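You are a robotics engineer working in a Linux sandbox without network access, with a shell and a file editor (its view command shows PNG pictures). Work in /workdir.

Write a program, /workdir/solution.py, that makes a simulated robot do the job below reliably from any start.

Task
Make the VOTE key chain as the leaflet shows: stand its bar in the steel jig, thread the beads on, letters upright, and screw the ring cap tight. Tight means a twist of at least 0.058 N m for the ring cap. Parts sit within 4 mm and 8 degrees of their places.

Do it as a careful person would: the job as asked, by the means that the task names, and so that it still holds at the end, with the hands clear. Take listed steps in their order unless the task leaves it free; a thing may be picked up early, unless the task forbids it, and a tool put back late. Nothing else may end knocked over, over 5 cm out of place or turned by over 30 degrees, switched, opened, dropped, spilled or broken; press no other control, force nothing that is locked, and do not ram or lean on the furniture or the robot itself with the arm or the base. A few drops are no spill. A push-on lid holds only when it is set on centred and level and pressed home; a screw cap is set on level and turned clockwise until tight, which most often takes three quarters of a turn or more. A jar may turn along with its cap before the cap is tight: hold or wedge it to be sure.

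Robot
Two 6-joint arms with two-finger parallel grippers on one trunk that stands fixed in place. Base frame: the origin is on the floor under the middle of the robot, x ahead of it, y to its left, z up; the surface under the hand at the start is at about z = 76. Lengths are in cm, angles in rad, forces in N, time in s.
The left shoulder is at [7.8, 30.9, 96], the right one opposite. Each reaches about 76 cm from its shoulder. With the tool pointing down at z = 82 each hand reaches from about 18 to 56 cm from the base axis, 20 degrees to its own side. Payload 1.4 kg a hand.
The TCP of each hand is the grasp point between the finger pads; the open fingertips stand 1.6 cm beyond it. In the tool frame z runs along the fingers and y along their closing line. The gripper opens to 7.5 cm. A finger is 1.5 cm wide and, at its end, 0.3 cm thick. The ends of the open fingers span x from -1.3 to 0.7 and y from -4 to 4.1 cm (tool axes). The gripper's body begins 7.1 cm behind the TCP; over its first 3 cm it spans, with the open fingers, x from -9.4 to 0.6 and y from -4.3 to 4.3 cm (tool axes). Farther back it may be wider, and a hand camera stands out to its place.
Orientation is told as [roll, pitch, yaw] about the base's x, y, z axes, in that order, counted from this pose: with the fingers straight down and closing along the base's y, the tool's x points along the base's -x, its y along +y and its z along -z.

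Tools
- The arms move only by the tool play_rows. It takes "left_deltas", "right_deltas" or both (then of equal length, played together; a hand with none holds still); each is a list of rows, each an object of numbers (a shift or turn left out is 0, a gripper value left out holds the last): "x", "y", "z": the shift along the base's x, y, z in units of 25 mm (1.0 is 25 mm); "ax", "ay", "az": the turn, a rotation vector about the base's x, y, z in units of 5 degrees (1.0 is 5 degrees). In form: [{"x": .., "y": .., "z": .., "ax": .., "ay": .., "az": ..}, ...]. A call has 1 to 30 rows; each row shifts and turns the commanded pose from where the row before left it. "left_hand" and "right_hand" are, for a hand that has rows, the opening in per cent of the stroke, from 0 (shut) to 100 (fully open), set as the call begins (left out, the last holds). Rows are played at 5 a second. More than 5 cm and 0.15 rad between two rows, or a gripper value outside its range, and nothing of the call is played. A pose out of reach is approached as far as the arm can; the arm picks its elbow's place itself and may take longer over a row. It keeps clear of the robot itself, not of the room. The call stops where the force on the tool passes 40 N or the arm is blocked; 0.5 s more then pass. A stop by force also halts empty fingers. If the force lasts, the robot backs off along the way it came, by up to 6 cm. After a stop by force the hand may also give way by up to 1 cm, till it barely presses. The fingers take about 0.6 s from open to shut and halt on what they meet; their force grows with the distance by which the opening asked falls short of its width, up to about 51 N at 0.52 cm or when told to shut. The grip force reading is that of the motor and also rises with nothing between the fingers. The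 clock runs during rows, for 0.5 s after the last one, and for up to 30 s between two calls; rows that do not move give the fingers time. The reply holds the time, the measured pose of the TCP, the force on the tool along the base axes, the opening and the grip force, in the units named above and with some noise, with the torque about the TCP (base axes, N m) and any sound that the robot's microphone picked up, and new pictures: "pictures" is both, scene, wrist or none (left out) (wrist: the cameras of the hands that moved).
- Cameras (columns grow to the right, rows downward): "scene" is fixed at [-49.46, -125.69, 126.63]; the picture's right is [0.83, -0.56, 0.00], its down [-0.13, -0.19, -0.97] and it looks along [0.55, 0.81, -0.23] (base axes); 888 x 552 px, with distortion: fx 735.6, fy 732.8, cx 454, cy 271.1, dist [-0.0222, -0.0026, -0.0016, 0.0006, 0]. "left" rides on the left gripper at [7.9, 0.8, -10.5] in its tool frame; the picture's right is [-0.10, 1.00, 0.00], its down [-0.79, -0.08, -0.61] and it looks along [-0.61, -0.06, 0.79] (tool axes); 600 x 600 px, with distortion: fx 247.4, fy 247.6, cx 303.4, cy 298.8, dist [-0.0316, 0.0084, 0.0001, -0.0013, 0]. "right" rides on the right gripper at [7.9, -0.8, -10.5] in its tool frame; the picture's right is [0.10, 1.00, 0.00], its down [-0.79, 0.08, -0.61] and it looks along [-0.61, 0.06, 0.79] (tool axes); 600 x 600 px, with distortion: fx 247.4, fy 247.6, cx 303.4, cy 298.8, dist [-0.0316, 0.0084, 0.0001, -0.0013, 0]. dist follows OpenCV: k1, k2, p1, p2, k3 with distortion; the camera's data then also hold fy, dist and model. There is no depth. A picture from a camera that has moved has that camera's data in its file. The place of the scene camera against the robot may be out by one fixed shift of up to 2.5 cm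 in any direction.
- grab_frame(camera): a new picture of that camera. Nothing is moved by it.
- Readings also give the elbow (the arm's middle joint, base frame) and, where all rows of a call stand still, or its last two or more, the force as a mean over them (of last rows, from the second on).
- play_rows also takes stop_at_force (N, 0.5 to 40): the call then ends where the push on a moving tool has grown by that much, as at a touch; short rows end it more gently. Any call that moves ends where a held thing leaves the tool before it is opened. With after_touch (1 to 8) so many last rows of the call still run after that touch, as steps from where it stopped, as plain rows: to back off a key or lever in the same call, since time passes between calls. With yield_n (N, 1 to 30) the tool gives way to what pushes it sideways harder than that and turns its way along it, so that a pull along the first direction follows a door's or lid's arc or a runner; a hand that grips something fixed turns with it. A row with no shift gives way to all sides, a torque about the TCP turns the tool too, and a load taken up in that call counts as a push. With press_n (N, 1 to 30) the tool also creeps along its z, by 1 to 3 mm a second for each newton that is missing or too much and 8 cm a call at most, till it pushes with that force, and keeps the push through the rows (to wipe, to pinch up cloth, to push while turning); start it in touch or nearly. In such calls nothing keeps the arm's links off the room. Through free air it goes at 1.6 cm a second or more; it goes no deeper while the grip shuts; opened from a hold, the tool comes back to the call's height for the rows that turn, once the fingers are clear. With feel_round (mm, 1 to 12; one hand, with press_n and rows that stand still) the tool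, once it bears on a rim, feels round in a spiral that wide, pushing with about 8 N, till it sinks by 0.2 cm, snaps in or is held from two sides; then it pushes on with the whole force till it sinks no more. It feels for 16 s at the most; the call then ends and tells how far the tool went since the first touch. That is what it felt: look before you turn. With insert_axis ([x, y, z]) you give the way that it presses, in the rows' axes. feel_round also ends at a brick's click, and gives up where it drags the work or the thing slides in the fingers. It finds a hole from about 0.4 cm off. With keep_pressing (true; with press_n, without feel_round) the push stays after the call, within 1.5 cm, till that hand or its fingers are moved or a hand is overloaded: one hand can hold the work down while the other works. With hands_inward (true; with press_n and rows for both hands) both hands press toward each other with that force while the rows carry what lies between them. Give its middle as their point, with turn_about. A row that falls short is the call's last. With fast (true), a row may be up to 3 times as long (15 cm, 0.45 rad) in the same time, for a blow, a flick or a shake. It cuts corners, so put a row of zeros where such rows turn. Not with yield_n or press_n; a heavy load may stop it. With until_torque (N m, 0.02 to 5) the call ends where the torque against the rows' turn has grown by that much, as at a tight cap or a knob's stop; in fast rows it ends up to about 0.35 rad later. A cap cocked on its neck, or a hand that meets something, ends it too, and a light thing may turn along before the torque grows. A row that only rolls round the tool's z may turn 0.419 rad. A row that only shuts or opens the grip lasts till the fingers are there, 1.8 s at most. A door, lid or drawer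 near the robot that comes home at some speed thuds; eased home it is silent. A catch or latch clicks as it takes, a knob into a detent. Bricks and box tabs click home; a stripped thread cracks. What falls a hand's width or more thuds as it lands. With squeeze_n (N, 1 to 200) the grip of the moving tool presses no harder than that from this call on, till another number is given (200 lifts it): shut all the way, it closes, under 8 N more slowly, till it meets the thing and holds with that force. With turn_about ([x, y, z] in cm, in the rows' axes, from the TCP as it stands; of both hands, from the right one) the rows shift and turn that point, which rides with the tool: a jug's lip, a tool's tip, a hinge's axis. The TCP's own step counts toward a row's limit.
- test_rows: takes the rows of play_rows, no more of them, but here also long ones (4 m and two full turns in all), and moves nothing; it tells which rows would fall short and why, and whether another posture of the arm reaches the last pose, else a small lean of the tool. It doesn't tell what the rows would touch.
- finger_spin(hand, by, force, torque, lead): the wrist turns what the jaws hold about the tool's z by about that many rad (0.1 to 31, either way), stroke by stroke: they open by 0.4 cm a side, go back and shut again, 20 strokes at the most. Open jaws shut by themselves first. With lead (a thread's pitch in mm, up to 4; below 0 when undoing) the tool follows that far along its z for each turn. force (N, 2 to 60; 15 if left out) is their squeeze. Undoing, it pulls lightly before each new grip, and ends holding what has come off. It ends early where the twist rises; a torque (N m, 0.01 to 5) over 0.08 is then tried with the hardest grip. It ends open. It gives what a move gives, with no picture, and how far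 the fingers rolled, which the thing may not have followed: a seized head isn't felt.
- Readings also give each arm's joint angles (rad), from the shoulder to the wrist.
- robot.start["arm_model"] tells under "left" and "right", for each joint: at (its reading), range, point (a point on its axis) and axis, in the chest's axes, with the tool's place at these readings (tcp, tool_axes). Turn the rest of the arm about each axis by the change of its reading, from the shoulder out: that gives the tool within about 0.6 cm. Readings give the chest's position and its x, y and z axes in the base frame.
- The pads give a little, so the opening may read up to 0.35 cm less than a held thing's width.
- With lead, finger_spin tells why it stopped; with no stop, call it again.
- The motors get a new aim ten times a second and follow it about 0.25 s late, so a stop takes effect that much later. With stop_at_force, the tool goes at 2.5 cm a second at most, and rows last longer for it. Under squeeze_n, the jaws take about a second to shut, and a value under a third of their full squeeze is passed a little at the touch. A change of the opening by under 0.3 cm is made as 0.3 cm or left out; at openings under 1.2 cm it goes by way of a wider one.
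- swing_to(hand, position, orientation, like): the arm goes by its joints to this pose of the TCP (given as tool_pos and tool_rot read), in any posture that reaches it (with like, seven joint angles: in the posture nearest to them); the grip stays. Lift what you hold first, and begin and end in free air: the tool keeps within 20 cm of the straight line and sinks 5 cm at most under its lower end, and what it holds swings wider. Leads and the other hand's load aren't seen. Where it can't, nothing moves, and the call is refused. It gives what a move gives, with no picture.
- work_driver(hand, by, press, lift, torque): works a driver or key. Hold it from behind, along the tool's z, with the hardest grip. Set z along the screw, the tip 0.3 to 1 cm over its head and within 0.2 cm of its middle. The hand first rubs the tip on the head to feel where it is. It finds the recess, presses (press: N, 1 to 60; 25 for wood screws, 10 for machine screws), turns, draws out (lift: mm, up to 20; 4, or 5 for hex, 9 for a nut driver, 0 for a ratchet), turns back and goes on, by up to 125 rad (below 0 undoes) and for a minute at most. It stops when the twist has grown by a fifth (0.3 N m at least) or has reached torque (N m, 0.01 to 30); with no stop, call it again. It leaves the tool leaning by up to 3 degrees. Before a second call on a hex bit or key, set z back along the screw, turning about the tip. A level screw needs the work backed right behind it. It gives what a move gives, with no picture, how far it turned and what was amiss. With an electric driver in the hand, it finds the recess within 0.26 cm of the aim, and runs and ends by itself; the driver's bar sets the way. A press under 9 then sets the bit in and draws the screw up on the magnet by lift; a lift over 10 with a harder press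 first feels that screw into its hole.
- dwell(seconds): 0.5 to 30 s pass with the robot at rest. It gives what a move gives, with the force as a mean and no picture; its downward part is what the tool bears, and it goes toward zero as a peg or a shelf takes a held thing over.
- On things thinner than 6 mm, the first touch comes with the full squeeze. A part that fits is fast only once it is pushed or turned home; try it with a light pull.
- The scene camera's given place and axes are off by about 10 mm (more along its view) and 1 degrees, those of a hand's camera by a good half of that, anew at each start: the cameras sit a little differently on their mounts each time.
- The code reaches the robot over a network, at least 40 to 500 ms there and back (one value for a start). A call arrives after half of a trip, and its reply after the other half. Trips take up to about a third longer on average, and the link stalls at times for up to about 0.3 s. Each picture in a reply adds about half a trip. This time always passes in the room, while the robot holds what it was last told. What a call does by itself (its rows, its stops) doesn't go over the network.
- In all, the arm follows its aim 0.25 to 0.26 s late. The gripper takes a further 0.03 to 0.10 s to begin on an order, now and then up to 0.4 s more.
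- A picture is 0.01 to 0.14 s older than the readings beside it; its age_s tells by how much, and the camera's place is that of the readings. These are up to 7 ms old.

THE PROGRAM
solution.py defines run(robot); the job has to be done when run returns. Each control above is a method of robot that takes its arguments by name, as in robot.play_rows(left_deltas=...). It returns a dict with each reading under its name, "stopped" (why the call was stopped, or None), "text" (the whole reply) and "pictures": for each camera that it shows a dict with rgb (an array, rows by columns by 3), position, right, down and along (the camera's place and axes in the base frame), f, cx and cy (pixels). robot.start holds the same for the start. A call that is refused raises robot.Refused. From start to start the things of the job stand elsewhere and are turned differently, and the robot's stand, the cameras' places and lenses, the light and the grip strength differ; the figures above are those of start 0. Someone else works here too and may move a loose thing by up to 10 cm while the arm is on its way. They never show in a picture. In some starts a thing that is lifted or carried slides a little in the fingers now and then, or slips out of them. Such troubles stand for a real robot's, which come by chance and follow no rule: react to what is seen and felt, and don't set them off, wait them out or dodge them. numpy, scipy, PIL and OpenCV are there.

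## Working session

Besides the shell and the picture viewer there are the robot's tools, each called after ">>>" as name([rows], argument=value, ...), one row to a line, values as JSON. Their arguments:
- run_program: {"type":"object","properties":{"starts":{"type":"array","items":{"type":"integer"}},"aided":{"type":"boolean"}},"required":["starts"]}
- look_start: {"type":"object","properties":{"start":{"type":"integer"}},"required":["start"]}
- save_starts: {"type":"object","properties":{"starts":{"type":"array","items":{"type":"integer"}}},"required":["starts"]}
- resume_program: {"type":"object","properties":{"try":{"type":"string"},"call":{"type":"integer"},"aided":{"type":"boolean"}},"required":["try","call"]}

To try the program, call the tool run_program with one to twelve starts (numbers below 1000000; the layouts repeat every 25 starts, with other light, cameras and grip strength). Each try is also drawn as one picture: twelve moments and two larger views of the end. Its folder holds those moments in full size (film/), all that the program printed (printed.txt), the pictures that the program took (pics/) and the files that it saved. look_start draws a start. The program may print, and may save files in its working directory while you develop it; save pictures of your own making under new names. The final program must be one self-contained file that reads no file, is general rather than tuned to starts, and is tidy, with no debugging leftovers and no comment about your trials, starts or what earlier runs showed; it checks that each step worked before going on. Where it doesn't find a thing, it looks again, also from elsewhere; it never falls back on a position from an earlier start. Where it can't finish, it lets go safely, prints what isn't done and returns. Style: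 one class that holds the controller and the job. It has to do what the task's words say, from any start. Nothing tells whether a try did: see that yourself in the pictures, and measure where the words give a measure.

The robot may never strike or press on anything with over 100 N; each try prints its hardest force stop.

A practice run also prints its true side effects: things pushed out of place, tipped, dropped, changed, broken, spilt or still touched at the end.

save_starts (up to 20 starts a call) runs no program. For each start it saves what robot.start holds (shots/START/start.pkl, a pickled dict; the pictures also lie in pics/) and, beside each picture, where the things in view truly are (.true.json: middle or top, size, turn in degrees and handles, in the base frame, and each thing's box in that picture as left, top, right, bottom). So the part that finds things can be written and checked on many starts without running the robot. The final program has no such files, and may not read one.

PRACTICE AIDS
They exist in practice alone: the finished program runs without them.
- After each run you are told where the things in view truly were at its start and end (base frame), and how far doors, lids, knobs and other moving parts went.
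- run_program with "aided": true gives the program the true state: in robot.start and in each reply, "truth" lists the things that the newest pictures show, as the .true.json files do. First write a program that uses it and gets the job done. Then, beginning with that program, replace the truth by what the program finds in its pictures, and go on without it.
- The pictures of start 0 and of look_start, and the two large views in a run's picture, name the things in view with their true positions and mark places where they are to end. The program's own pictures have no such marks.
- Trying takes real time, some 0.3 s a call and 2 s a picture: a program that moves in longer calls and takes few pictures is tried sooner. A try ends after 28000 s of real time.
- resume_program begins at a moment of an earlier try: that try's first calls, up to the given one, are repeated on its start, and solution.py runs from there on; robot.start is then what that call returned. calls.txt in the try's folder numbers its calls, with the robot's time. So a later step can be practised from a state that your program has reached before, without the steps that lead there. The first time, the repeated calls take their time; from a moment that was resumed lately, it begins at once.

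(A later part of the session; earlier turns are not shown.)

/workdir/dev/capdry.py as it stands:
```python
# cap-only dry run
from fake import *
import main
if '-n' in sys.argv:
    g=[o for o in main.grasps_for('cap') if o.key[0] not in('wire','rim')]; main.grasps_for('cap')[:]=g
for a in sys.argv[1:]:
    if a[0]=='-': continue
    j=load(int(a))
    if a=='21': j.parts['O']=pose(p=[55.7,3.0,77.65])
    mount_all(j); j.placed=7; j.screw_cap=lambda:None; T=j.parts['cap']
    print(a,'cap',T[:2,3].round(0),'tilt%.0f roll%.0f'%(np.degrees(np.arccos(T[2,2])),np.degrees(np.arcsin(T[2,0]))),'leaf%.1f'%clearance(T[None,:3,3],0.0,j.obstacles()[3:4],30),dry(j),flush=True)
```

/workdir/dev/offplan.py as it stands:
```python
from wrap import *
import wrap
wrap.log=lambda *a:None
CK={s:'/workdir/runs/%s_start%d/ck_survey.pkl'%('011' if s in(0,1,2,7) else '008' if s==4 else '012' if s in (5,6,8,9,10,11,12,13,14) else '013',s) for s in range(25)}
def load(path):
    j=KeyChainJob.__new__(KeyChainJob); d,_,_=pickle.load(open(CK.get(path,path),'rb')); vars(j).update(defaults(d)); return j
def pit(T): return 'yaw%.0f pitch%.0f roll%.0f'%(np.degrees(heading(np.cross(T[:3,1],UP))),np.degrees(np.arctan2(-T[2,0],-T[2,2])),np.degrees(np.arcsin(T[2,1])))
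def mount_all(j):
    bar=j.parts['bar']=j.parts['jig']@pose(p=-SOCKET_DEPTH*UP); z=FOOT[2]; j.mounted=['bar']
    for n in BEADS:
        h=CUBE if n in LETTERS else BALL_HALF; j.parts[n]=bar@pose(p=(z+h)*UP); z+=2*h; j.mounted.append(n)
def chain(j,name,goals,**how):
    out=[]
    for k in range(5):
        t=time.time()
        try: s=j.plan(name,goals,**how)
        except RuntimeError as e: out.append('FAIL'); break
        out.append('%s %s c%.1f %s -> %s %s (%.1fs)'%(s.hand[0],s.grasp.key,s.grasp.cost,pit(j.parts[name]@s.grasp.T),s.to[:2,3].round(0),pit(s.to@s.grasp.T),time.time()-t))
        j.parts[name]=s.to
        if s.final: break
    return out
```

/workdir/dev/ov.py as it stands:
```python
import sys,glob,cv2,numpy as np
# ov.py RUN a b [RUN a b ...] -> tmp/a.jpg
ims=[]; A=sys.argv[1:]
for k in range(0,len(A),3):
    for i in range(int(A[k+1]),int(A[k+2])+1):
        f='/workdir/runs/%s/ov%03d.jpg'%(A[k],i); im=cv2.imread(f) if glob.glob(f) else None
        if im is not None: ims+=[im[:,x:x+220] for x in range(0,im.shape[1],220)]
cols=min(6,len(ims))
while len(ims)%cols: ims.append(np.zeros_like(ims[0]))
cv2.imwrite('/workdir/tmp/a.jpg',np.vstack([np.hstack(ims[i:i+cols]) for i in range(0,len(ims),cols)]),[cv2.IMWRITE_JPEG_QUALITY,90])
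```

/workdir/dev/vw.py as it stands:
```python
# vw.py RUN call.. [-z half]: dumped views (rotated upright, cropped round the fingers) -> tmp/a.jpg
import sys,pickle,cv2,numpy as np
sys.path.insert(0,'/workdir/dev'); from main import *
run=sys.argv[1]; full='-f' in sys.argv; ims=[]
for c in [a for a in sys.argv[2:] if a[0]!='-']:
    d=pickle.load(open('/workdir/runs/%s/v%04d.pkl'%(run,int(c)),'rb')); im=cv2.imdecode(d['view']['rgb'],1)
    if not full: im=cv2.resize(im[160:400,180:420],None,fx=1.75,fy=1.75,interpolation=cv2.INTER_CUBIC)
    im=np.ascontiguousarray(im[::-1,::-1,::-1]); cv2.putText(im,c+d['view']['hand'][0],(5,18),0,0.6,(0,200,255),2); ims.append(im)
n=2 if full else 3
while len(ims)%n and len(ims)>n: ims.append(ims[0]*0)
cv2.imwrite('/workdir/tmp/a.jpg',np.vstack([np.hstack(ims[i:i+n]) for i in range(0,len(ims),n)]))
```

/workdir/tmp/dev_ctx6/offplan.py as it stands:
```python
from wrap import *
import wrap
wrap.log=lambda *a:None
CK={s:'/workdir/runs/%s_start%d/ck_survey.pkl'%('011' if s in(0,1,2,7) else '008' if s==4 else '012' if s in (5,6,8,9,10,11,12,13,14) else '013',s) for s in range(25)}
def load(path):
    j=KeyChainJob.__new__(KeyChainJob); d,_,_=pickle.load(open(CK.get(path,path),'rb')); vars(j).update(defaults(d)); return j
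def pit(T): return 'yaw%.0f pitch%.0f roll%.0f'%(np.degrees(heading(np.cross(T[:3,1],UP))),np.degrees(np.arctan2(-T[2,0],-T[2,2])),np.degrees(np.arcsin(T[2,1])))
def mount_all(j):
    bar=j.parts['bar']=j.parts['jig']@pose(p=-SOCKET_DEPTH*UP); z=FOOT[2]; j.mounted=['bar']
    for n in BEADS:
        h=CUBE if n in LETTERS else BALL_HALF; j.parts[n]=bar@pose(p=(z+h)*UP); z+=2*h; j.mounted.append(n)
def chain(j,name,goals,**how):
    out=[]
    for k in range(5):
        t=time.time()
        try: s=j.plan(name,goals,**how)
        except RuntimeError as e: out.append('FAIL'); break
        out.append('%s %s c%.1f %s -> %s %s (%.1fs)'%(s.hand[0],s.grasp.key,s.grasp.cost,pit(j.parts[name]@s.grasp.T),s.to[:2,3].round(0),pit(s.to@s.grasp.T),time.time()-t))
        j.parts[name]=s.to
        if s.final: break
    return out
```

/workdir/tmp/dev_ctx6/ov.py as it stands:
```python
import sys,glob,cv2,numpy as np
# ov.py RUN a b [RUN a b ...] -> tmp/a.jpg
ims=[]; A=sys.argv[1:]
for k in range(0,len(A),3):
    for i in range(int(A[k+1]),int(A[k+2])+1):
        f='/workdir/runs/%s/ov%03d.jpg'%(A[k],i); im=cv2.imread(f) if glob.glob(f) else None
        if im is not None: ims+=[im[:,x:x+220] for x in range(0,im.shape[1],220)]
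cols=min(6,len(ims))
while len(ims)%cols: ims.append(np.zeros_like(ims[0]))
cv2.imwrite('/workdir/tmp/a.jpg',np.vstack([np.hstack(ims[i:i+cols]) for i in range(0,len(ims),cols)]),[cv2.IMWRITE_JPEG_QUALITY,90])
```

```bash
cd /workdir; cd dev; ../py fake.py 7
```

```text
7 ok bar:r [p30] firstR:r [p45] E:r [p38] T:l T:r [p60] O:r [p45] V:r(c1.5) [p68] lastR:r [p22] cap:r [p30] |||||||| calls197 rows1781 slack0.06 body2.7 97s
```

>>> run_program(starts=[0,10,12,13,16,18], aided=true)

```text
start 0: the program ran to its end; ended at 1300 s after 518 calls; force stops 0; side effects: kc ring is still touched; picture: runs/030_start0/film.png
truly, at the start (base frame, cm): beading jig middle [38.4, -24.1, 77.1], turned 35.0 degrees; key chain bar middle [43.6, -8.8, 83.2], turned -90.0 degrees; round bead middle [34.6, 6.6, 76.7], turned 167.0 degrees; gold e bead middle [39.9, 14.9, 76.8], turned -82.0 degrees; red t bead middle [38.4, 10.8, 77.6], turned -85.0 degrees; silver o bead middle [44.8, 7.3, 77.6], turned -11.0 degrees; blue v bead middle [38.4, 4.4, 77.6], turned -96.0 degrees; round bead middle [34.6, -4.6, 76.7], turned 80.0 degrees; ring cap middle [47.3, -7.9, 76.6], turned -14.0 degrees; key chain leaflet middle [56.0, -10.0, 90.5], turned -90.0 degrees; stir stick middle [43.4, 53.2, 76.1], turned -94.0 degrees; stir stick middle [46.6, 54.0, 76.1], turned -89.0 degrees; stir stick middle [49.8, 53.2, 76.1], turned -92.0 degrees; bead board middle [41.0, 1.0, 77.0], turned -90.0 degrees; stir stick middle [53.0, 54.0, 76.1], turned -87.0 degrees; mixing cup middle [65.0, 45.0, 80.3], turned -90.0 degrees
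truly, at the end (base frame, cm): beading jig middle [38.4, -24.1, 77.1], turned 35.0 degrees; key chain bar middle [38.4, -24.1, 83.2], turned -55.0 degrees; round bead middle [38.4, -24.1, 79.9], turned -164.0 degrees; gold e bead middle [38.4, -24.1, 81.4], turned -143.0 degrees; red t bead middle [38.4, -24.1, 83.1], turned -53.0 degrees; silver o bead middle [38.3, -24.1, 84.8], turned 37.0 degrees; blue v bead middle [38.5, -24.1, 86.5], turned -144.0 degrees; round bead middle [38.4, -24.1, 88.1], turned 130.0 degrees; ring cap middle [39.3, -23.4, 93.8], turned -107.0 degrees; key chain leaflet middle [56.0, -10.0, 90.5], turned -90.0 degrees; stir stick middle [43.4, 53.2, 76.1], turned -94.0 degrees; stir stick middle [46.6, 54.0, 76.1], turned -89.0 degrees; stir stick middle [49.8, 53.2, 76.1], turned -92.0 degrees; bead board middle [41.0, 1.0, 77.0], turned -90.0 degrees; charm mould middle [69.5, -23.0, 76.4], turned -90.0 degrees; charm mould right edge middle [69.5, -29.3, 76.2], turned to -0.0 degrees (shut 0.0, open 80.0)
truly, parts that move: kitchen scale tare button slides from 0 (shut) to 2 (open) mm: -0 at the start, -0 to -0 on the way, -0 at the end; charm mould right edge turns from 0 (shut) to 80 (open) degrees: -0 at the start, -0 to -0 on the way, -0 at the end; charm mould left edge turns from 0 (shut) to 80 (open) degrees: 0 at the start, 0 to 0 on the way, 0 at the end; letter mould left edge turns from 0 (shut) to 80 (open) degrees: 0 at the start, 0 to 0 on the way, 0 at the end
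Trouble: the jig is no longer where it was.
Trouble: no way to take the cap.
Trouble: no way to take the cap.
Trouble: no way to take the cap.
Trouble: no way to take the cap.
mounted 7 tight False
calls 518 t 1299 cpu 768

start 10: the program ran to its end; ended at 1020 s after 538 calls; force stops 0; side effects: none; picture: runs/030_start10/film.png
truly, at the start (base frame, cm): beading jig middle [46.9, -15.1, 77.1], turned 139.0 degrees; key chain bar middle [48.6, 1.2, 83.2], turned -90.0 degrees; round bead middle [43.5, 6.8, 77.5], turned 67.0 degrees; gold e bead middle [50.1, 11.6, 77.6], turned 168.0 degrees; red t bead middle [39.2, 14.1, 76.8], turned 26.0 degrees; silver o bead middle [46.4, 25.0, 76.8], turned 84.0 degrees; blue v bead middle [58.9, 25.8, 76.8], turned 152.0 degrees; round bead middle [43.0, 10.5, 77.5], turned -102.0 degrees; ring cap middle [44.2, -2.4, 76.7], turned 99.0 degrees; stir stick middle [48.4, 63.2, 76.1], turned -94.0 degrees; bead board middle [46.0, 11.0, 77.0], turned -90.0 degrees; key chain leaflet middle [61.0, 0.0, 90.5], turned -90.0 degrees; stir stick middle [51.6, 64.0, 76.1], turned -89.0 degrees; stir stick middle [54.8, 63.2, 76.1], turned -92.0 degrees; stir stick middle [58.0, 64.0, 76.1], turned -87.0 degrees
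truly, at the end (base frame, cm): beading jig middle [46.9, -15.1, 77.1], turned 139.0 degrees; key chain bar middle [46.9, -15.1, 83.2], turned -132.0 degrees; round bead middle [46.9, -15.1, 88.1], turned 71.0 degrees; gold e bead middle [46.9, -15.1, 81.4], turned 138.0 degrees; red t bead middle [46.9, -15.2, 83.1], turned -44.0 degrees; silver o bead middle [46.9, -15.2, 84.8], turned 46.0 degrees; blue v bead middle [46.9, -15.1, 86.5], turned 136.0 degrees; round bead middle [46.9, -15.1, 79.9], turned -42.0 degrees; ring cap middle [46.9, -15.1, 90.9], turned 81.0 degrees; stir stick middle [48.4, 63.2, 76.1], turned -94.0 degrees; stir stick middle [51.6, 64.0, 76.1], turned -89.0 degrees; stir stick middle [54.8, 63.2, 76.1], turned -92.0 degrees; silver key clip middle [45.5, -71.1, 76.2], turned -90.0 degrees; bead board middle [46.0, 11.0, 77.0], turned -90.0 degrees; stir stick middle [58.0, 64.0, 76.1], turned -87.0 degrees; brass key clip middle [44.5, -75.6, 76.2], turned -90.0 degrees
truly, parts that move: kitchen scale tare button slides from 0 (shut) to 2 (open) mm: -0 at the start, -0 to -0 on the way, -0 at the end; charm mould right edge turns from 0 (shut) to 80 (open) degrees: -0 at the start, -0 to -0 on the way, -0 at the end; letter mould left edge turns from 0 (shut) to 80 (open) degrees: 0 at the start, 0 to 0 on the way, 0 at the end; letter mould right edge turns from 0 (shut) to 80 (open) degrees: 0 at the start, 0 to 0 on the way, 0 at the end; charm mould left edge turns from 0 (shut) to 80 (open) degrees: 0 at the start, 0 to 0 on the way, 0 at the end
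mounted 8 tight True
calls 538 t 1020 cpu 218

start 12: the program ran to its end; ended at 1509 s after 683 calls; force stops 0; side effects: none; picture: runs/030_start12/film.png
truly, at the start (base frame, cm): beading jig middle [45.2, -28.7, 77.1], turned 100.0 degrees; key chain bar middle [48.6, -13.8, 83.2], turned -90.0 degrees; round bead middle [47.9, -6.0, 77.5], turned -104.0 degrees; gold e bead middle [39.2, -15.8, 76.8], turned -62.0 degrees; red t bead middle [40.8, 9.8, 76.8], turned -148.0 degrees; silver o bead middle [49.4, 8.3, 77.6], turned 157.0 degrees; blue v bead middle [43.4, -0.6, 77.6], turned -96.0 degrees; round bead middle [39.5, -7.8, 76.7], turned -179.0 degrees; ring cap middle [45.3, -12.2, 77.3], turned -62.0 degrees; stir stick middle [48.4, 48.2, 76.1], turned -94.0 degrees; stir stick middle [51.6, 49.0, 76.1], turned -89.0 degrees; stir stick middle [54.8, 48.2, 76.1], turned -92.0 degrees; key chain leaflet middle [60.6, -15.5, 90.5], turned -90.0 degrees; stir stick middle [58.0, 49.0, 76.1], turned -87.0 degrees; bead board middle [46.0, -4.0, 77.0], turned -90.0 degrees; mixing cup middle [70.0, 40.0, 80.3], turned -90.0 degrees
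truly, at the end (base frame, cm): beading jig middle [45.2, -28.7, 77.1], turned 100.0 degrees; key chain bar middle [45.2, -28.7, 83.2], turned -83.0 degrees; round bead middle [45.2, -28.7, 79.9], turned -159.0 degrees; gold e bead middle [45.2, -28.7, 81.4], turned 100.0 degrees; red t bead middle [45.2, -28.7, 83.1], turned 100.0 degrees; silver o bead middle [45.2, -28.7, 84.8], turned 99.0 degrees; blue v bead middle [45.2, -28.7, 86.5], turned -80.0 degrees; round bead middle [45.2, -28.7, 88.1], turned -147.0 degrees; ring cap middle [45.2, -28.7, 90.9], turned -50.0 degrees; stir stick middle [48.4, 48.2, 76.1], turned -94.0 degrees; stir stick middle [51.6, 49.0, 76.1], turned -89.0 degrees; stir stick middle [54.8, 48.2, 76.1], turned -92.0 degrees; stir stick middle [58.0, 49.0, 76.1], turned -87.0 degrees; key chain leaflet middle [60.6, -15.5, 90.5], turned -90.0 degrees; mixing cup middle [70.0, 40.0, 80.3], turned -90.0 degrees
truly, parts that move: kitchen scale tare button slides from 0 (shut) to 2 (open) mm: -0 at the start, -0 to -0 on the way, -0 at the end; letter mould left edge turns from 0 (shut) to 80 (open) degrees: 0 at the start, 0 to 0 on the way, 0 at the end; charm mould left edge turns from 0 (shut) to 80 (open) degrees: 0 at the start, 0 to 0 on the way, 0 at the end; charm mould right edge turns from 0 (shut) to 80 (open) degrees: -0 at the start, -0 to -0 on the way, -0 at the end; letter mould right edge turns from 0 (shut) to 80 (open) degrees: 0 at the start, 0 to 0 on the way, 0 at the end
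Trouble: the cap could not be taken where it was.
Trouble: the cap could not be taken where it was.
Trouble: the cap could not be taken where it was.
mounted 8 tight True
calls 683 t 1509 cpu 401

start 13: the program ran to its end; ended at 1504 s after 724 calls; force stops 0; side effects: none; picture: runs/030_start13/film.png
truly, at the start (base frame, cm): beading jig middle [46.9, -8.8, 77.1], turned 106.0 degrees; key chain bar middle [48.6, 6.2, 83.2], turned -90.0 degrees; round bead middle [40.1, 29.9, 76.7], turned 147.0 degrees; gold e bead middle [39.6, 2.2, 76.8], turned 39.0 degrees; red t bead middle [39.6, 20.7, 76.8], turned -6.0 degrees; silver o bead middle [52.1, 29.7, 76.8], turned -145.0 degrees; blue v bead middle [43.3, 22.6, 77.6], turned -127.0 degrees; round bead middle [46.8, 24.4, 77.5], turned 169.0 degrees; ring cap middle [50.9, 12.7, 77.0], turned -60.0 degrees; bead board middle [46.0, 16.0, 77.0], turned -90.0 degrees; key chain leaflet middle [61.0, 5.0, 90.5], turned -90.0 degrees; kitchen scale tare button middle [65.9, 36.5, 77.9], slid to -0.0 (shut 0.0, open 0.2)
truly, at the end (base frame, cm): beading jig middle [46.9, -8.8, 77.1], turned 106.0 degrees; key chain bar middle [46.9, -8.8, 83.2], turned -76.0 degrees; round bead middle [46.9, -8.8, 88.1], turned 146.0 degrees; gold e bead middle [46.9, -8.8, 81.4], turned 104.0 degrees; red t bead middle [46.9, -8.8, 83.1], turned 15.0 degrees; silver o bead middle [46.9, -8.8, 84.8], turned 16.0 degrees; blue v bead middle [46.9, -8.8, 86.5], turned -160.0 degrees; round bead middle [46.9, -8.8, 79.9], turned -32.0 degrees; ring cap middle [46.9, -8.8, 90.9], turned 116.0 degrees; silver key clip middle [45.5, -66.1, 76.2], turned -90.0 degrees; brass key clip middle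 [44.5, -70.6, 76.2], turned -90.0 degrees; bead board middle [46.1, 16.3, 77.0], turned -90.0 degrees; art brush middle [64.5, -54.0, 76.5], turned -88.0 degrees; kitchen scale tare button middle [65.9, 36.5, 77.9], slid to -0.0 (shut 0.0, open 0.2); sanding block middle [60.0, -68.5, 77.5], turned 0.0 degrees; key ring middle [41.4, -79.5, 76.6], turned 10.0 degrees
truly, parts that move: kitchen scale tare button slides from 0 (shut) to 2 (open) mm: -0 at the start, -0 to -0 on the way, -0 at the end; silver key clip gate turns from 0 (shut) to 30 (open) degrees: -0 at the start, -0 to -0 on the way, -0 at the end; letter mould left edge turns from 0 (shut) to 80 (open) degrees: 0 at the start, 0 to 0 on the way, 0 at the end; charm mould right edge turns from 0 (shut) to 80 (open) degrees: -0 at the start, -0 to -0 on the way, -0 at the end; letter mould right edge turns from 0 (shut) to 80 (open) degrees: 0 at the start, 0 to 0 on the way, 0 at the end; charm mould left edge turns from 0 (shut) to 80 (open) degrees: 0 at the start, 0 to 0 on the way, 0 at the end
Trouble: the first round could not be taken where it was.
Trouble: the way leads out of the arm's reach.
Trouble: a move was cut short: out of reach.
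Trouble: a move was cut short: out of reach.
mounted 7 tight False
calls 724 t 1504 cpu 432

start 16: the program ran to its end; ended at 1609 s after 669 calls; force stops 0; side effects: none; picture: runs/030_start16/film.png
truly, at the start (base frame, cm): beading jig middle [45.9, -17.9, 77.1], turned -61.0 degrees; key chain bar middle [48.6, -3.8, 83.2], turned -90.0 degrees; round bead middle [40.9, 19.5, 76.7], turned -114.0 degrees; gold e bead middle [40.4, -7.6, 76.8], turned -157.0 degrees; red t bead middle [43.4, 15.8, 77.6], turned -85.0 degrees; silver o bead middle [47.6, 12.8, 77.6], turned 36.0 degrees; blue v bead middle [40.2, 6.2, 77.3], turned 58.0 degrees; round bead middle [41.1, 1.2, 77.5], turned -50.0 degrees; ring cap middle [50.8, 1.5, 77.0], turned -57.0 degrees; bead board middle [46.0, 6.0, 77.0], turned -90.0 degrees; key chain leaflet middle [61.0, -5.0, 90.5], turned -90.0 degrees
truly, at the end (base frame, cm): beading jig middle [45.9, -17.9, 77.1], turned -61.0 degrees; key chain bar middle [45.9, -17.9, 83.2], turned -62.0 degrees; round bead middle [46.0, -17.9, 88.1], turned -168.0 degrees; gold e bead middle [46.0, -17.9, 81.4], turned -152.0 degrees; red t bead middle [46.0, -17.9, 83.1], turned -61.0 degrees; silver o bead middle [45.9, -17.9, 84.8], turned 28.0 degrees; blue v bead middle [46.0, -17.9, 86.5], turned -62.0 degrees; round bead middle [45.9, -17.9, 79.9], turned -19.0 degrees; ring cap middle [45.9, -17.9, 90.9], turned -82.0 degrees; stir stick middle [48.4, 58.2, 76.1], turned -94.0 degrees; stir stick middle [51.6, 59.0, 76.1], turned -89.0 degrees; stir stick middle [54.8, 58.2, 76.1], turned -92.0 degrees; stir stick middle [58.0, 59.0, 76.1], turned -87.0 degrees; silver key clip middle [45.5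, -76.1, 76.2], turned -90.0 degrees; mixing cup middle [70.0, 50.0, 80.3], turned -90.0 degrees; bead board middle [46.1, 7.1, 77.0], turned -89.0 degrees
truly, parts that move: kitchen scale tare button slides from 0 (shut) to 2 (open) mm: -0 at the start, -0 to -0 on the way, -0 at the end; charm mould right edge turns from 0 (shut) to 80 (open) degrees: -0 at the start, -0 to -0 on the way, -0 at the end; letter mould left edge turns from 0 (shut) to 80 (open) degrees: 0 at the start, 0 to 0 on the way, 0 at the end; charm mould left edge turns from 0 (shut) to 80 (open) degrees: 0 at the start, 0 to 0 on the way, 0 at the end
Trouble: no way to take the cap.
Trouble: a move was cut short: stopped in row 1 (right hand): the held thing left the tool; the commanded pose is now the measured one.
Trouble: no way to take the cap.
mounted 8 tight True
calls 669 t 1609 cpu 435

start 18: the program ran to its end; ended at 1163 s after 607 calls; force stops 0; side effects: none; picture: runs/030_start18/film.png
truly, at the start (base frame, cm): beading jig middle [52.7, -18.8, 77.1], turned 157.0 degrees; key chain bar middle [53.6, -3.8, 83.2], turned -90.0 degrees; round bead middle [53.6, -0.7, 77.5], turned 13.0 degrees; gold e bead middle [44.6, 6.7, 76.8], turned -154.0 degrees; red t bead middle [51.1, 16.1, 77.6], turned 134.0 degrees; silver o bead middle [55.0, 5.7, 77.6], turned 59.0 degrees; blue v bead middle [55.6, 13.2, 77.6], turned -160.0 degrees; round bead middle [44.7, -1.4, 76.7], turned 112.0 degrees; ring cap middle [50.6, -5.8, 77.1], turned -9.0 degrees; stir stick middle [53.4, 58.2, 76.1], turned -94.0 degrees; stir stick middle [56.6, 59.0, 76.1], turned -89.0 degrees; stir stick middle [59.8, 58.2, 76.1], turned -92.0 degrees
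truly, at the end (base frame, cm): beading jig middle [52.7, -18.8, 77.1], turned 157.0 degrees; key chain bar middle [52.7, -18.8, 83.2], turned -114.0 degrees; round bead middle [52.6, -18.8, 88.1], turned 156.0 degrees; gold e bead middle [52.7, -18.8, 81.4], turned -116.0 degrees; red t bead middle [52.7, -18.8, 83.1], turned 155.0 degrees; silver o bead middle [52.6, -18.8, 84.8], turned 64.0 degrees; blue v bead middle [52.6, -18.8, 86.5], turned -116.0 degrees; round bead middle [52.7, -18.8, 79.9], turned 171.0 degrees; ring cap middle [52.7, -18.8, 90.9], turned 98.0 degrees; stir stick middle [59.8, 58.2, 76.1], turned -92.0 degrees; stir stick middle [63.0, 59.0, 76.1], turned -87.0 degrees
truly, parts that move: kitchen scale tare button slides from 0 (shut) to 2 (open) mm: -0 at the start, -0 to -0 on the way, -0 at the end; charm mould right edge turns from 0 (shut) to 80 (open) degrees: -0 at the start, -0 to -0 on the way, -0 at the end; letter mould left edge turns from 0 (shut) to 80 (open) degrees: 0 at the start, 0 to 0 on the way, 0 at the end; charm mould left edge turns from 0 (shut) to 80 (open) degrees: 0 at the start, 0 to 0 on the way, 0 at the end
Trouble: the T could not be taken where it was.
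mounted 8 tight True
calls 607 t 1163 cpu 300
```

```bash
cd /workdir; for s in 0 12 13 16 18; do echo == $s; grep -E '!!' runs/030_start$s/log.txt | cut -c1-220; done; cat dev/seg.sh
```

```text
== 0
 301  772.5 c418.7    !! RuntimeError('the jig is no longer where it was') @ set_cap>feed>sight_load
 375  935.2 c487.3    !! RuntimeError('no way to take the cap') @ set_cap>fetch>plan
 447 1117.9 c591.4    !! RuntimeError('no way to take the cap') @ set_aside>plan
 518 1298.7 c693.7    !! RuntimeError('no way to take the cap') @ set_aside>plan
 518 1298.7 c768.2    !! RuntimeError('no way to take the cap') @ stand_clear>set_aside>plan
== 12
 294  645.4 c190.3    !! RuntimeError('the cap could not be taken where it was') @ set_cap>fetch>pick>take_hold
 376  832.6 c261.2    !! RuntimeError('the cap could not be taken where it was') @ set_cap>fetch>pick>take_hold
 458 1013.3 c327.6    !! RuntimeError('the cap could not be taken where it was') @ set_cap>fetch>pick>take_hold
== 13
  99  228.9 c113.8    !! RuntimeError('the first round could not be taken where it was') @ thread>fetch>pick>take_hold
 511 1069.9 c353.4    !! RuntimeError("the way leads out of the arm's reach") @ screw_cap>let_go>slide>line_path
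 618 1290.4 c394.7    !! RuntimeError('a move was cut short: out of reach') @ screw_cap>let_go>slide>move
 722 1498.6 c432.0    !! RuntimeError('a move was cut short: out of reach') @ screw_cap>let_go>slide>move
== 16
 266  616.6 c176.3    !! RuntimeError('no way to take the cap') @ set_cap>fetch>plan
 349  845.6 c261.5    !! RuntimeError('a move was cut short: stopped in row 1 (right hand): the held thing left the tool; the commanded pose is now the measured one') @ set_cap>fetch>pick>take_hold>grip>move
 421  993.6 c333.0    !! RuntimeError('no way to take the cap') @ set_cap>fetch>plan
== 18
 148  300.6 c139.7    !! RuntimeError('the T could not be taken where it was') @ thread>fetch>pick>take_hold
# seg.sh RUN a b [width]: the log between two calls, shortened
awk -v a=$2 -v b=$3 '$1>=a && $1<=b' /workdir/runs/$1/log.txt | grep -v '>snap\|CHECKP' | sed 's/ *[0-9.]* c *[0-9.]*  */ /; s/| bar\[.*//; s/opening=//; s/  */ /g; s/ M \[[^]]*\]//; s/ turn 0.0 shift \[[^]]*\]//; s/> play //' | cut -c1-${4:-170}
```

```bash
cd /workdir; bash dev/seg.sh 030_start0 283 303 190; bash dev/seg.sh 030_start0 370 376 190
```

```text
 283 check_seated last round ({hand=right},{hand=left})
 283 TRUTH jig[ 38.4 -24.1 77.1] y35.0 t0 err[-0.2 0.4 0. ] dyaw-0 tilt0 
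 283 set_cap
 283 fetch cap list24 91.60 (right,left)
 283 plan cap list24 91.60 set
 283 = plan {key=(right,(barrel,13,9)) grasp={key=(barrel,13,9) 1.88 cost=2.00} to=[[ 37.72 -23.31 89.25] z[-0. 0. 1.]] final=True}
 283 pick cap right {key=(barrel,13,9) 1.88 cost=2.00}
 283 take_hold cap right {key=(barrel,13,9) 1.88 cost=2.00} 4.50
 283 park left
 284 l 22 p [32.45 41.96 97.47] tr [-3 1 2] F [2.5 1.9 0.5] w 7.49 0.1 
 285 r 1 {'right_hand': 25.07} p [ 37.34 -25.18 93.22] tr [-1 1 0] F [-0.3 0.9 -1. ] w 1.98 0.0 
 286 r 11 {'right_hand': 25.07} p [47.18 -5.92 82.85] tr [ 1 -1 -2] F [-3.7 -2.1 1.2] w 1.98 0.0 
 286 close_in cap right [[46.33 -5.5 77.98] z[ 0.36 0.07 -0.93]]
 286 confirm cap right 0.70
 287 fit ov88 cap_model r s=0.50 rda [-0.58 -0.31 0.02]
 287 truth cap[47.3 -7.9 76.6] y-14.0 t92 err[ 0.6 0.1 -0.1] dyaw-1 tilt92 
 288 r 4 p [47.36 -5.81 80.45] tr [ 0 -2 -2] F [-1.4 -0.5 2.3] w 1.98 0.1 
 288 confirm cap right
 289 fit ov89 cap_model r s=0.52 rda [ 0.52 0.42 -0.04]
 289 truth cap[47.3 -7.9 76.6] y-14.0 t92 err[ 0.6 0.1 -0.1] dyaw-1 tilt92 
 290 r 6 p [47.28 -5.93 78.3 ] tr [ 0 -1 -2] F [-0.5 -0.5 1.9] w 1.98 0.0 
 290 confirm cap right 0.25
 291 fit ov90 cap_model r s=0.47 rda [ 0.16 0.16 -0.02]
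 291 truth cap[47.3 -7.9 76.6] y-14.0 t92 err[ 0.6 0.1 -0.1] dyaw-1 tilt92 
 291 = close_in True
 292 r 1 {'squeeze_n': 5.0, 'right_hand': 0.0} p [47.29 -6.03 78.24] tr [ 0 0 -1] F [-2.3 -0.7 2. ] w 1.25 6.7 
 293 r 1 {'squeeze_n': 35.0, 'right_hand': 0.0} p [47.28 -6.01 78.24] tr [ 0 -1 -1] F [-0.2 -0.2 1.6] w 1.19 27.4 
 294 r 6 p [47.26 -6.19 80.89] tr [1 0 2] F [ 0.6 0. -2.8] w 1.19 27.1 
 294 see_load right
 295 fit ov91 cap_model r s=0.28 rda [0.26 0. 0. ]
 295 = see_load {hand=right}
 295 truth cap[47.1 -8. 79.2] y-17.0 t90 err[ 1.9 -0.5 0.4] dyaw2 tilt92 
 295 = fetch (right,[[ 37.72 -23.31 89.25] z[-0. 0. 1.]])
 295 feed right [[ 37.72 -23.31 89.6 ] z[-0. 0. 1.]] [[ 37.72 -23.31 89.25] z[-0. 0. 1.]] {} 0.67 0.25 0.09
 296 r 30 p [ 38.09 -23.68 101.24] tr [ -6 -11 -91] F [ 1. -1.2 -1.2] w 1.19 27.4 
 297 r 7 p [ 37.58 -24.65 92.17] tr [-1 -1 -1] F [-0.2 0.2 1.3] w 1.19 27.4 
 297 post_observer right [ 37.72 -23.31 90.6 ] ([[ 37.13 -24.56 90.37] z[ 0.4 0.91 -0.13]],[[ 37.13 -24.56 92.37] z[ 0.4 0.91 -0.13]],[[ 37.13 -24.56 90.02] z[ 0.4 0.91 -0.13]])
 298 l 30 p [ 34.5 -20.13 94.04] tr [ 2 -1 -1] F [-2.6 4.4 -0.7] w 7.49 0.0 
 299 l 1 p [ 34.5 -20.13 94.04] tr [ 2 -1 -1] F [-1.7 4.7 -0.6] w 7.49 0.0 
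 300 r 3 p [ 37.53 -24.7 91.36] tr [ 0 -1 0] F [-0.7 1.6 1.7] w 1.19 27.1 
 300 sight_load right {} True
 300 see_load right
 301 fit ov92 cap_model r s=0.42 rda [ 0.05 0.16 -0.01]
 301 = see_load {hand=right}
 301 truth cap[ 38.3 -23.9 93.2] y115.0 t2 err[ 1.3 -0.6 -2. ] dyaw-5 tilt1 
 301 fit ov93 stack_model([(functool r s=0.16 rda [1.64 2.35 0.24]
 301 !! RuntimeError('the jig is no longer where it was') @ set_cap>feed>sight_load
 301 recover
 301 withdraw right
 302 r 8 p [ 36.3 -26.87 94.67] tr [ 0 -1 -3] F [-0.1 2.2 1.1] w 1.19 27.2 
 302 survey
 302 scan
 302 park left
 375 = close_views list21
 375 take_in list21 list9
 375 map_bench
 375 identify list35 ([42.62 -7.98 78.3 ]) 0.30 (bar)
 375 = identify ()
 375 look_for () (list14,list35)
 375 identify list35 () 0.42
 375 = identify ()
 375 = look_for ()
 375 ERR mm bar [0 0 0] first round [ 0 0 -82] V [0 1 0] E [0 0 0] T [0 0 0] cap [-7 9 -8] O [ 0 -1 0] last round [0 0 0] jig [0 0 0]
 375 set_cap
 375 fetch cap list24 91.60 (right,left)
 375 plan cap list24 91.60 set
 375 !! RuntimeError('no way to take the cap') @ set_cap>fetch>plan
 375 recover
 375 survey
 375 scan
```

```bash
cd /workdir; python3 dev/ov.py 030_start0 88 93; cp tmp/a.jpg tmp/b.jpg; ./py dev/vw.py 030_start0 301 -f; ./py - <<'E'
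import cv2,numpy as np
a=cv2.imread('/workdir/tmp/a.jpg'); b=cv2.imread('/workdir/tmp/b.jpg'); print(a.shape,b.shape)
a=cv2.copyMakeBorder(a,0,0,0,max(0,b.shape[1]-a.shape[1]),0)
cv2.imwrite('/workdir/tmp/a.jpg',np.vstack([b,a[:,:b.shape[1]]]))
E
```

```text
(600, 600, 3) (220, 1320, 3)
```

View /workdir/tmp/a.jpg

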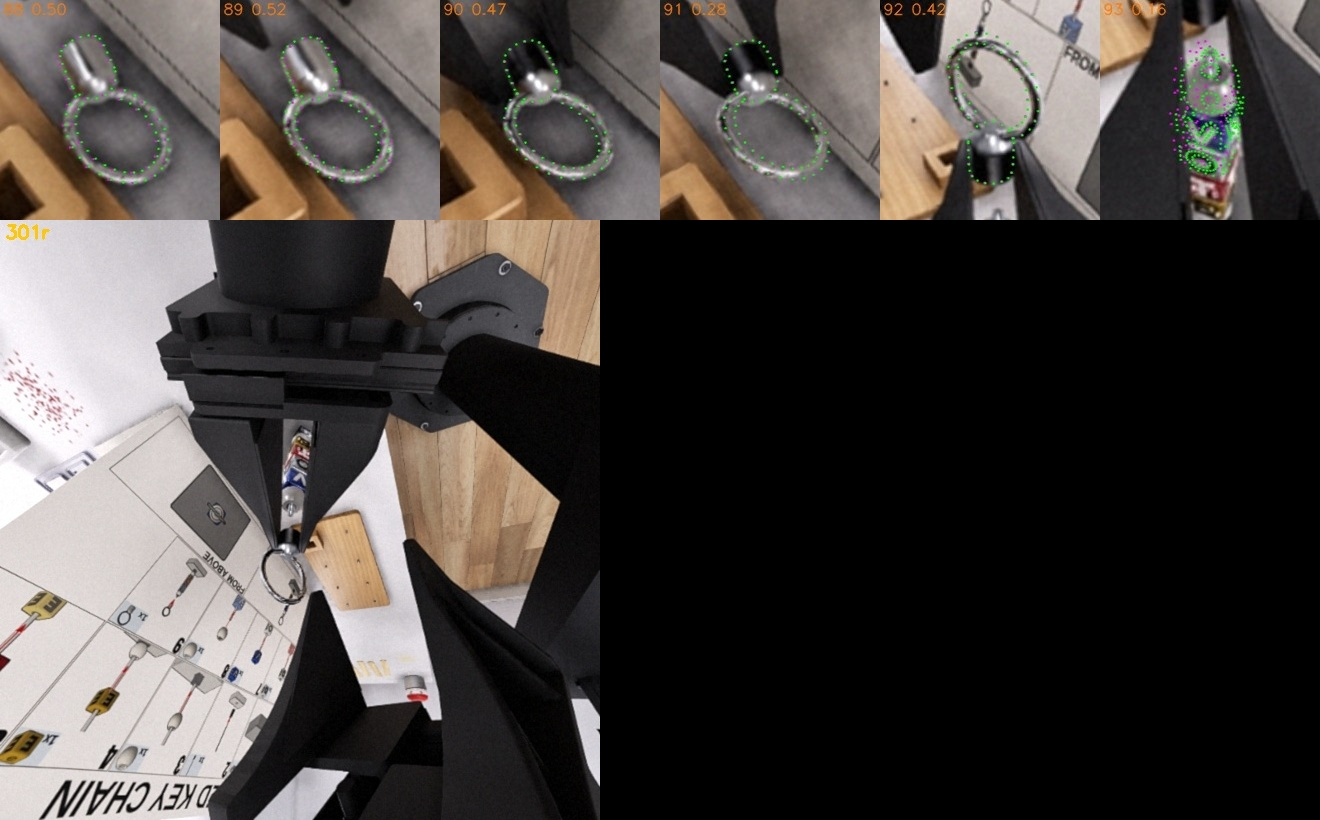

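```bash
cd /workdir; F='grep -v close_in\|confirm\|take_hold\|withdraw\|pick'; bash dev/seg.sh 030_start12 283 294 170 | $F | grep -A40 'plan cap'; echo; bash dev/seg.sh 030_start12 366 376 170 | $F| grep -A40 '= plan'; echo;  bash dev/seg.sh 030_start12 448 458 170 | $F| grep -A40 '= plan'; echo; bash dev/seg.sh 030_start12 520 560 170 | $F| grep -A32 -m1 '= plan'
```

```text
 284 plan cap list24 91.60 set
 284 = plan {key=(left,(barrel,37,9)) grasp={key=(barrel,37,9) 1.88 cost=2.00} to=[[ 46.35 -28.25 89.25] z[-0. 0. 1.]] final=True}
 285 l 12 {'left_hand': 25.07} p [ 46.42 -10.65 83.08] tr [ 1 -2 3] F [ 4.6 -4.6 -1.5] w 1.93 0.0 
 286 fit ov103 cap_model l s=0.47 rda [2.91 1.03 0.17]
 286 truth cap[ 45.3 -12.3 77.3] y-62.0 t97 err[-0.2 1.4 1.1] dyaw2 tilt98 
 287 l 4 p [ 46.48 -11. 81.02] tr [ 0 -1 0] F [-1.4 2.1 1.3] w 1.93 0.0 
 288 fit ov104 cap_model l s=0.46 rda [-0.73 -0. -0.02]
 288 truth cap[ 45.3 -12.3 77.3] y-62.0 t97 err[-0.2 1.4 1.1] dyaw2 tilt98 
 289 l 6 p [ 46.57 -11.07 78.92] tr [-1 -1 0] F [-1.4 1.8 2.5] w 1.93 0.1 
 290 fit ov105 cap_model l s=0.49 rda [-0.78 -0.51 -0.07]
 290 truth cap[ 45.3 -12.3 77.3] y-62.0 t97 err[-0.2 1.4 1.1] dyaw2 tilt98 
 291 l 1 {'squeeze_n': 5.0, 'left_hand': 0.0} p [ 46.67 -11.13 78.94] tr [-2 -1 0] F [ 2.1 -1.6 -1.2] w 0.0 40.6 
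 292 l 1 {'squeeze_n': 35.0, 'left_hand': 0.0} p [ 46.67 -11.12 78.94] tr [-2 -1 0] F [ 2. -1.1 0.6] w 0.0 40.2 
 293 l 1 {'left_hand': 25.07} p [ 46.79 -11.16 79. ] tr [-3 0 -1] F [-2.5 2.9 0.8] w 1.9 0.1 
 294 l 9 p [ 46.53 -11.15 83.13] tr [0 1 2] F [ 0. 0. -1.8] w 1.9 0.0 
 294 recover
 294 survey
 294 scan



 529 = plan {key=(left,(barrel,37,9)) grasp={key=(barrel,37,9) 1.88 cost=2.00} to=[[ 46.35 -28.42 89.25] z[0. 0. 1.]] final=True}
 530 l 25 {'left_hand': 25.07} p [ 47.39 -11.75 83.42] tr [ 2 0 -2] F [ 2.1 -2.2 0.4] w 1.9 0.0 
 531 fit ov116 cap_model l s=0.48 rda [-0.14 -1.02 -0.1 ]
 531 truth cap[ 46.3 -13. 77.3] y-63.0 t97 err[-2.3 1.7 0.7] dyaw3 tilt98 
 532 l 4 p [ 47.6 -11.92 80.91] tr [ 1 1 -2] F [-0.5 -0.3 1.1] w 1.9 0.0 
 533 fit ov117 cap_model l s=0.46 rda [-0.22 -0. -0. ]
 533 truth cap[ 46.3 -13. 77.3] y-63.0 t97 err[-2.3 1.7 0.7] dyaw3 tilt98 
 534 l 6 p [ 47.72 -12. 78.85] tr [ 0 3 -4] F [-0.6 0.2 2.4] w 1.9 0.1 
 535 fit ov118 cap_model l s=0.50 rda [ 0.42 -0.77 -0.07]
 535 truth cap[ 46.3 -13.1 77.3] y-65.0 t98 err[-2.3 2.7 0.7] dyaw5 tilt98 
 536 l 4 p [ 47.76 -12.01 78.85] tr [-1 4 -5] F [ 1.5 -1.8 2.2] w 1.89 0.0 
 537 fit ov119 cap_model l s=0.49 rda [0.32 0.72 0.08]
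 537 truth cap[ 46.3 -13.1 77.3] y-61.0 t98 err[-2.3 2.7 0.7] dyaw1 tilt98 
 538 l 4 p [ 47.74 -12.03 78.8 ] tr [-1 5 -5] F [-0.3 1.5 3.6] w 1.89 0.1 
 539 fit ov120 cap_model l s=0.49 rda [-0.52 -0.05 -0.01]
 539 truth cap[ 46.3 -13.2 77.3] y-61.0 t97 err[-2.3 3.7 0.7] dyaw1 tilt98 
 540 l 1 {'squeeze_n': 5.0, 'left_hand': 0.0} p [ 47.92 -12.12 78.82] tr [-3 5 -6] F [-1.1 0.5 3.6] w 1.23 5.6 
 541 l 1 {'squeeze_n': 35.0, 'left_hand': 0.0} p [ 47.93 -12.13 78.84] tr [-3 6 -6] F [-1.8 2.3 1.5] w 1.18 28.8 
 542 l 7 p [ 47.83 -12.01 81.17] tr [1 2 2] F [ 0.1 -0.5 -2.3] w 1.18 28.0 
 542 see_load left
 543 fit ov121 cap_model l s=0.43 rda [ 0.72 -0.82 -0.06]
 543 = see_load {hand=left}
 543 truth cap[ 46.5 -13.3 79.6] y-58.0 t100 err[-3.1 1.8 3.5] dyaw-2 tilt98 
 543 = fetch (left,[[ 46.35 -28.42 89.25] z[0. 0. 1.]])
 543 feed left [[ 46.35 -28.42 89.6 ] z[0. 0. 1.]] [[ 46.35 -28.42 89.25] z[0. 0. 1.]] {} 0.67 0.25 0.09
 543 park right
 544 r 14 p [ 28.87 -41.41 96.23] tr [ 1 -1 1] F [ 3.2 -0.8 1.4] w 3.45 0.0 
 545 l 21 p [ 44.72 -28.24 92.22] tr [ 1 1 -3] F [-2.1 3.9 1.5] w 1.18 28.3 
 545 post_observer left [ 46.35 -28.42 90.6 ] ([[ 45.4 -27.42 89.88] z[ 0.64 -0.76 0.13]],[[ 45.4 -27.42 91.88] z[ 0.64 -0.76 0.13]],[[ 45.4 -27.42 89.53] z[ 0.64 -0.76 0
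 546 r 12 p [ 42.8 -32.81 97.26] tr [-1 0 -1] F [ 3.2 -3.8 0.4] w 3.45 0.0 
 547 l 5 p [ 44.66 -28.27 90.69] tr [1 1 0] F [-2.8 3.6 2.5] w 1.18 27.8 
 547 sight_load left {} True
 547 see_load left
```

```bash
cd /workdir; F='grep -v close_in\|confirm\|take_hold\|withdraw\|pick'; bash dev/seg.sh 030_start12 360 376 170 | $F| grep -A40 '= plan' ; echo;  bash dev/seg.sh 030_start12 440 458 170 | $F| grep -A40 '= plan'; grep -E '= plan' runs/030_start12/log.txt | tail -5 | cut -c1-150;  python3 dev/ov.py 030_start12 103 121
```

```text
 365 = plan {key=(right,list4) grasp={key=list4 3.46 cost=3.50} to=[[42. 15.73 76.8 ] z[-0.5 -0.86 -0.14]] final=False}
 366 r 16 {'right_hand': 46.13} p [ 44.96 -14.07 82.41] tr [-1 0 -1] F [-0.1 0.3 2.1] w 3.45 0.1 
 367 fit ov106 cap_model r s=0.43 rda [-0.72 -0.59 0.02]
 367 truth cap[ 45.7 -13.2 77.3] y-66.0 t97 err[-62. 297.6 0.9] dyaw-23 tilt97 
 368 r 4 p [ 44.95 -14.1 79.81] tr [ 0 0 -1] F [0.2 0. 2.5] w 3.45 0.0 
 369 fit ov107 cap_model r s=0.40 rda [ 0.1 -0.22 0.02]
 369 truth cap[ 45.7 -13.2 77.3] y-66.0 t97 err[-62. 297.6 0.9] dyaw-23 tilt97 
 370 r 6 p [ 45.18 -14.19 78.01] tr [-3 1 -4] F [-1.9 0.3 6.3] w 3.44 0.2 
 371 fit ov108 cap_model r s=0.35 rda [-1.13 -0.51 -0.02]
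 371 truth cap[ 45.9 -13.1 77.3] y-65.0 t97 err[-60.7 299.4 0.9] dyaw-24 tilt97 
 372 r 3 p [ 45.14 -14.03 77.94] tr [-4 -1 -6] F [-2.7 -1.3 9. ] w 3.44 0.0 
 373 fit ov109 cap_model r s=0.36 rda [ 0.21 0.31 -0.01]
 373 truth cap[ 46. -13.1 77.3] y-64.0 t97 err[-59.8 299.8 0.9] dyaw-25 tilt97 
 374 r 4 p [ 45.33 -14.1 77.89] tr [-7 -2 -7] F [-1.1 -0.8 10.5] w 3.43 0.0 
 375 fit ov110 cap_model r s=0.31 rda [-0.09 -0.25 0.01]
 375 truth cap[ 46.1 -13. 77.3] y-64.0 t97 err[-59.3 301.2 0.9] dyaw-25 tilt97 
 376 r 9 p [ 44.7 -14.43 81.56] tr [-1 1 1] F [-0.9 0.6 -1.3] w 3.45 0.1 
 376 recover
 376 survey
 376 scan

 447 = plan {key=(right,list4) grasp={key=list4 3.46 cost=3.50} to=[[ 47. -35.27 76.8 ] z[-0.5 -0.86 -0.14]] final=False}
 448 r 9 {'right_hand': 46.13} p [ 45.24 -13.89 82. ] tr [ 0 -1 -1] F [ 3.1 0.7 -1.4] w 3.45 0.0 
 449 fit ov111 cap_model r s=0.45 rda [-0.44 -0.15 -0.01]
 449 truth cap[ 46.1 -13. 77.3] y-64.0 t97 err[69.6 12.7 0.6] dyaw-24 tilt98 
 450 r 4 p [ 45.26 -14. 79.46] tr [0 0 0] F [ 1.6 -0.6 1.7] w 3.45 0.1 
 451 fit ov112 cap_model r s=0.40 rda [-0.21 -0.93 0.04]
 451 truth cap[ 46.1 -13. 77.3] y-64.0 t97 err[69.6 12.7 0.6] dyaw-24 tilt98 
 452 r 6 p [ 45.61 -13.91 77.64] tr [-3 -1 -3] F [-3. -0.9 5. ] w 3.44 0.0 
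 453 fit ov113 cap_model r s=0.31 rda [-0.1 -0.1 -0. ]
 453 truth cap[ 46.3 -13. 77.3] y-63.0 t97 err[67.8 11.8 0.6] dyaw-25 tilt98 
 454 r 4 p [ 45.62 -13.96 77.59] tr [-6 -2 -5] F [0. 0.4 4.1] w 3.44 0.0 
 455 fit ov114 cap_model r s=0.32 rda [-0.98 -0.42 -0.03]
 455 truth cap[ 46.3 -13. 77.3] y-63.0 t97 err[67.8 11.8 0.6] dyaw-25 tilt98 
 456 r 4 p [ 45.61 -13.87 77.51] tr [-7 -4 -7] F [-1.5 -0.1 7.1] w 3.44 0.1 
 457 fit ov115 cap_model r s=0.34 rda [0. 0. 0.]
 457 truth cap[ 46.3 -13. 77.3] y-63.0 t97 err[67.8 11.8 0.6] dyaw-25 tilt98 
 458 r 9 p [ 45.01 -14.24 81.24] tr [-1 -1 1] F [-0.9 1.4 -2.3] w 3.45 0.0 
 458 recover
 458 survey
 458 scan
 255  570.6 c177.0       = plan {key=(right,(waist,28)) grasp={key=(waist,28) opening=3.00 cost=0.00} to=[[ 46.35 -28.25  88.35] z[0. 0. 1.]] final=Tr
 284  620.1 c189.8       = plan {key=(left,(barrel,37,9)) grasp={key=(barrel,37,9) opening=1.88 cost=2.00} to=[[ 46.35 -28.25  89.25] z[-0.  0.  1.]] 
 365  786.9 c260.4       = plan {key=(right,list4) grasp={key=list4 opening=3.46 cost=3.50} to=[[42.   15.73 76.8 ] z[-0.5  -0.86 -0.14]] final=False}
 447  968.5 c326.8       = plan {key=(right,list4) grasp={key=list4 opening=3.46 cost=3.50} to=[[ 47.   -35.27  76.8 ] z[-0.5  -0.86 -0.14]] final=Fal
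 529 1150.9 c385.2       = plan {key=(left,(barrel,37,9)) grasp={key=(barrel,37,9) opening=1.88 cost=2.00} to=[[ 46.35 -28.42  89.25] z[0. 0. 1.]] fin
```

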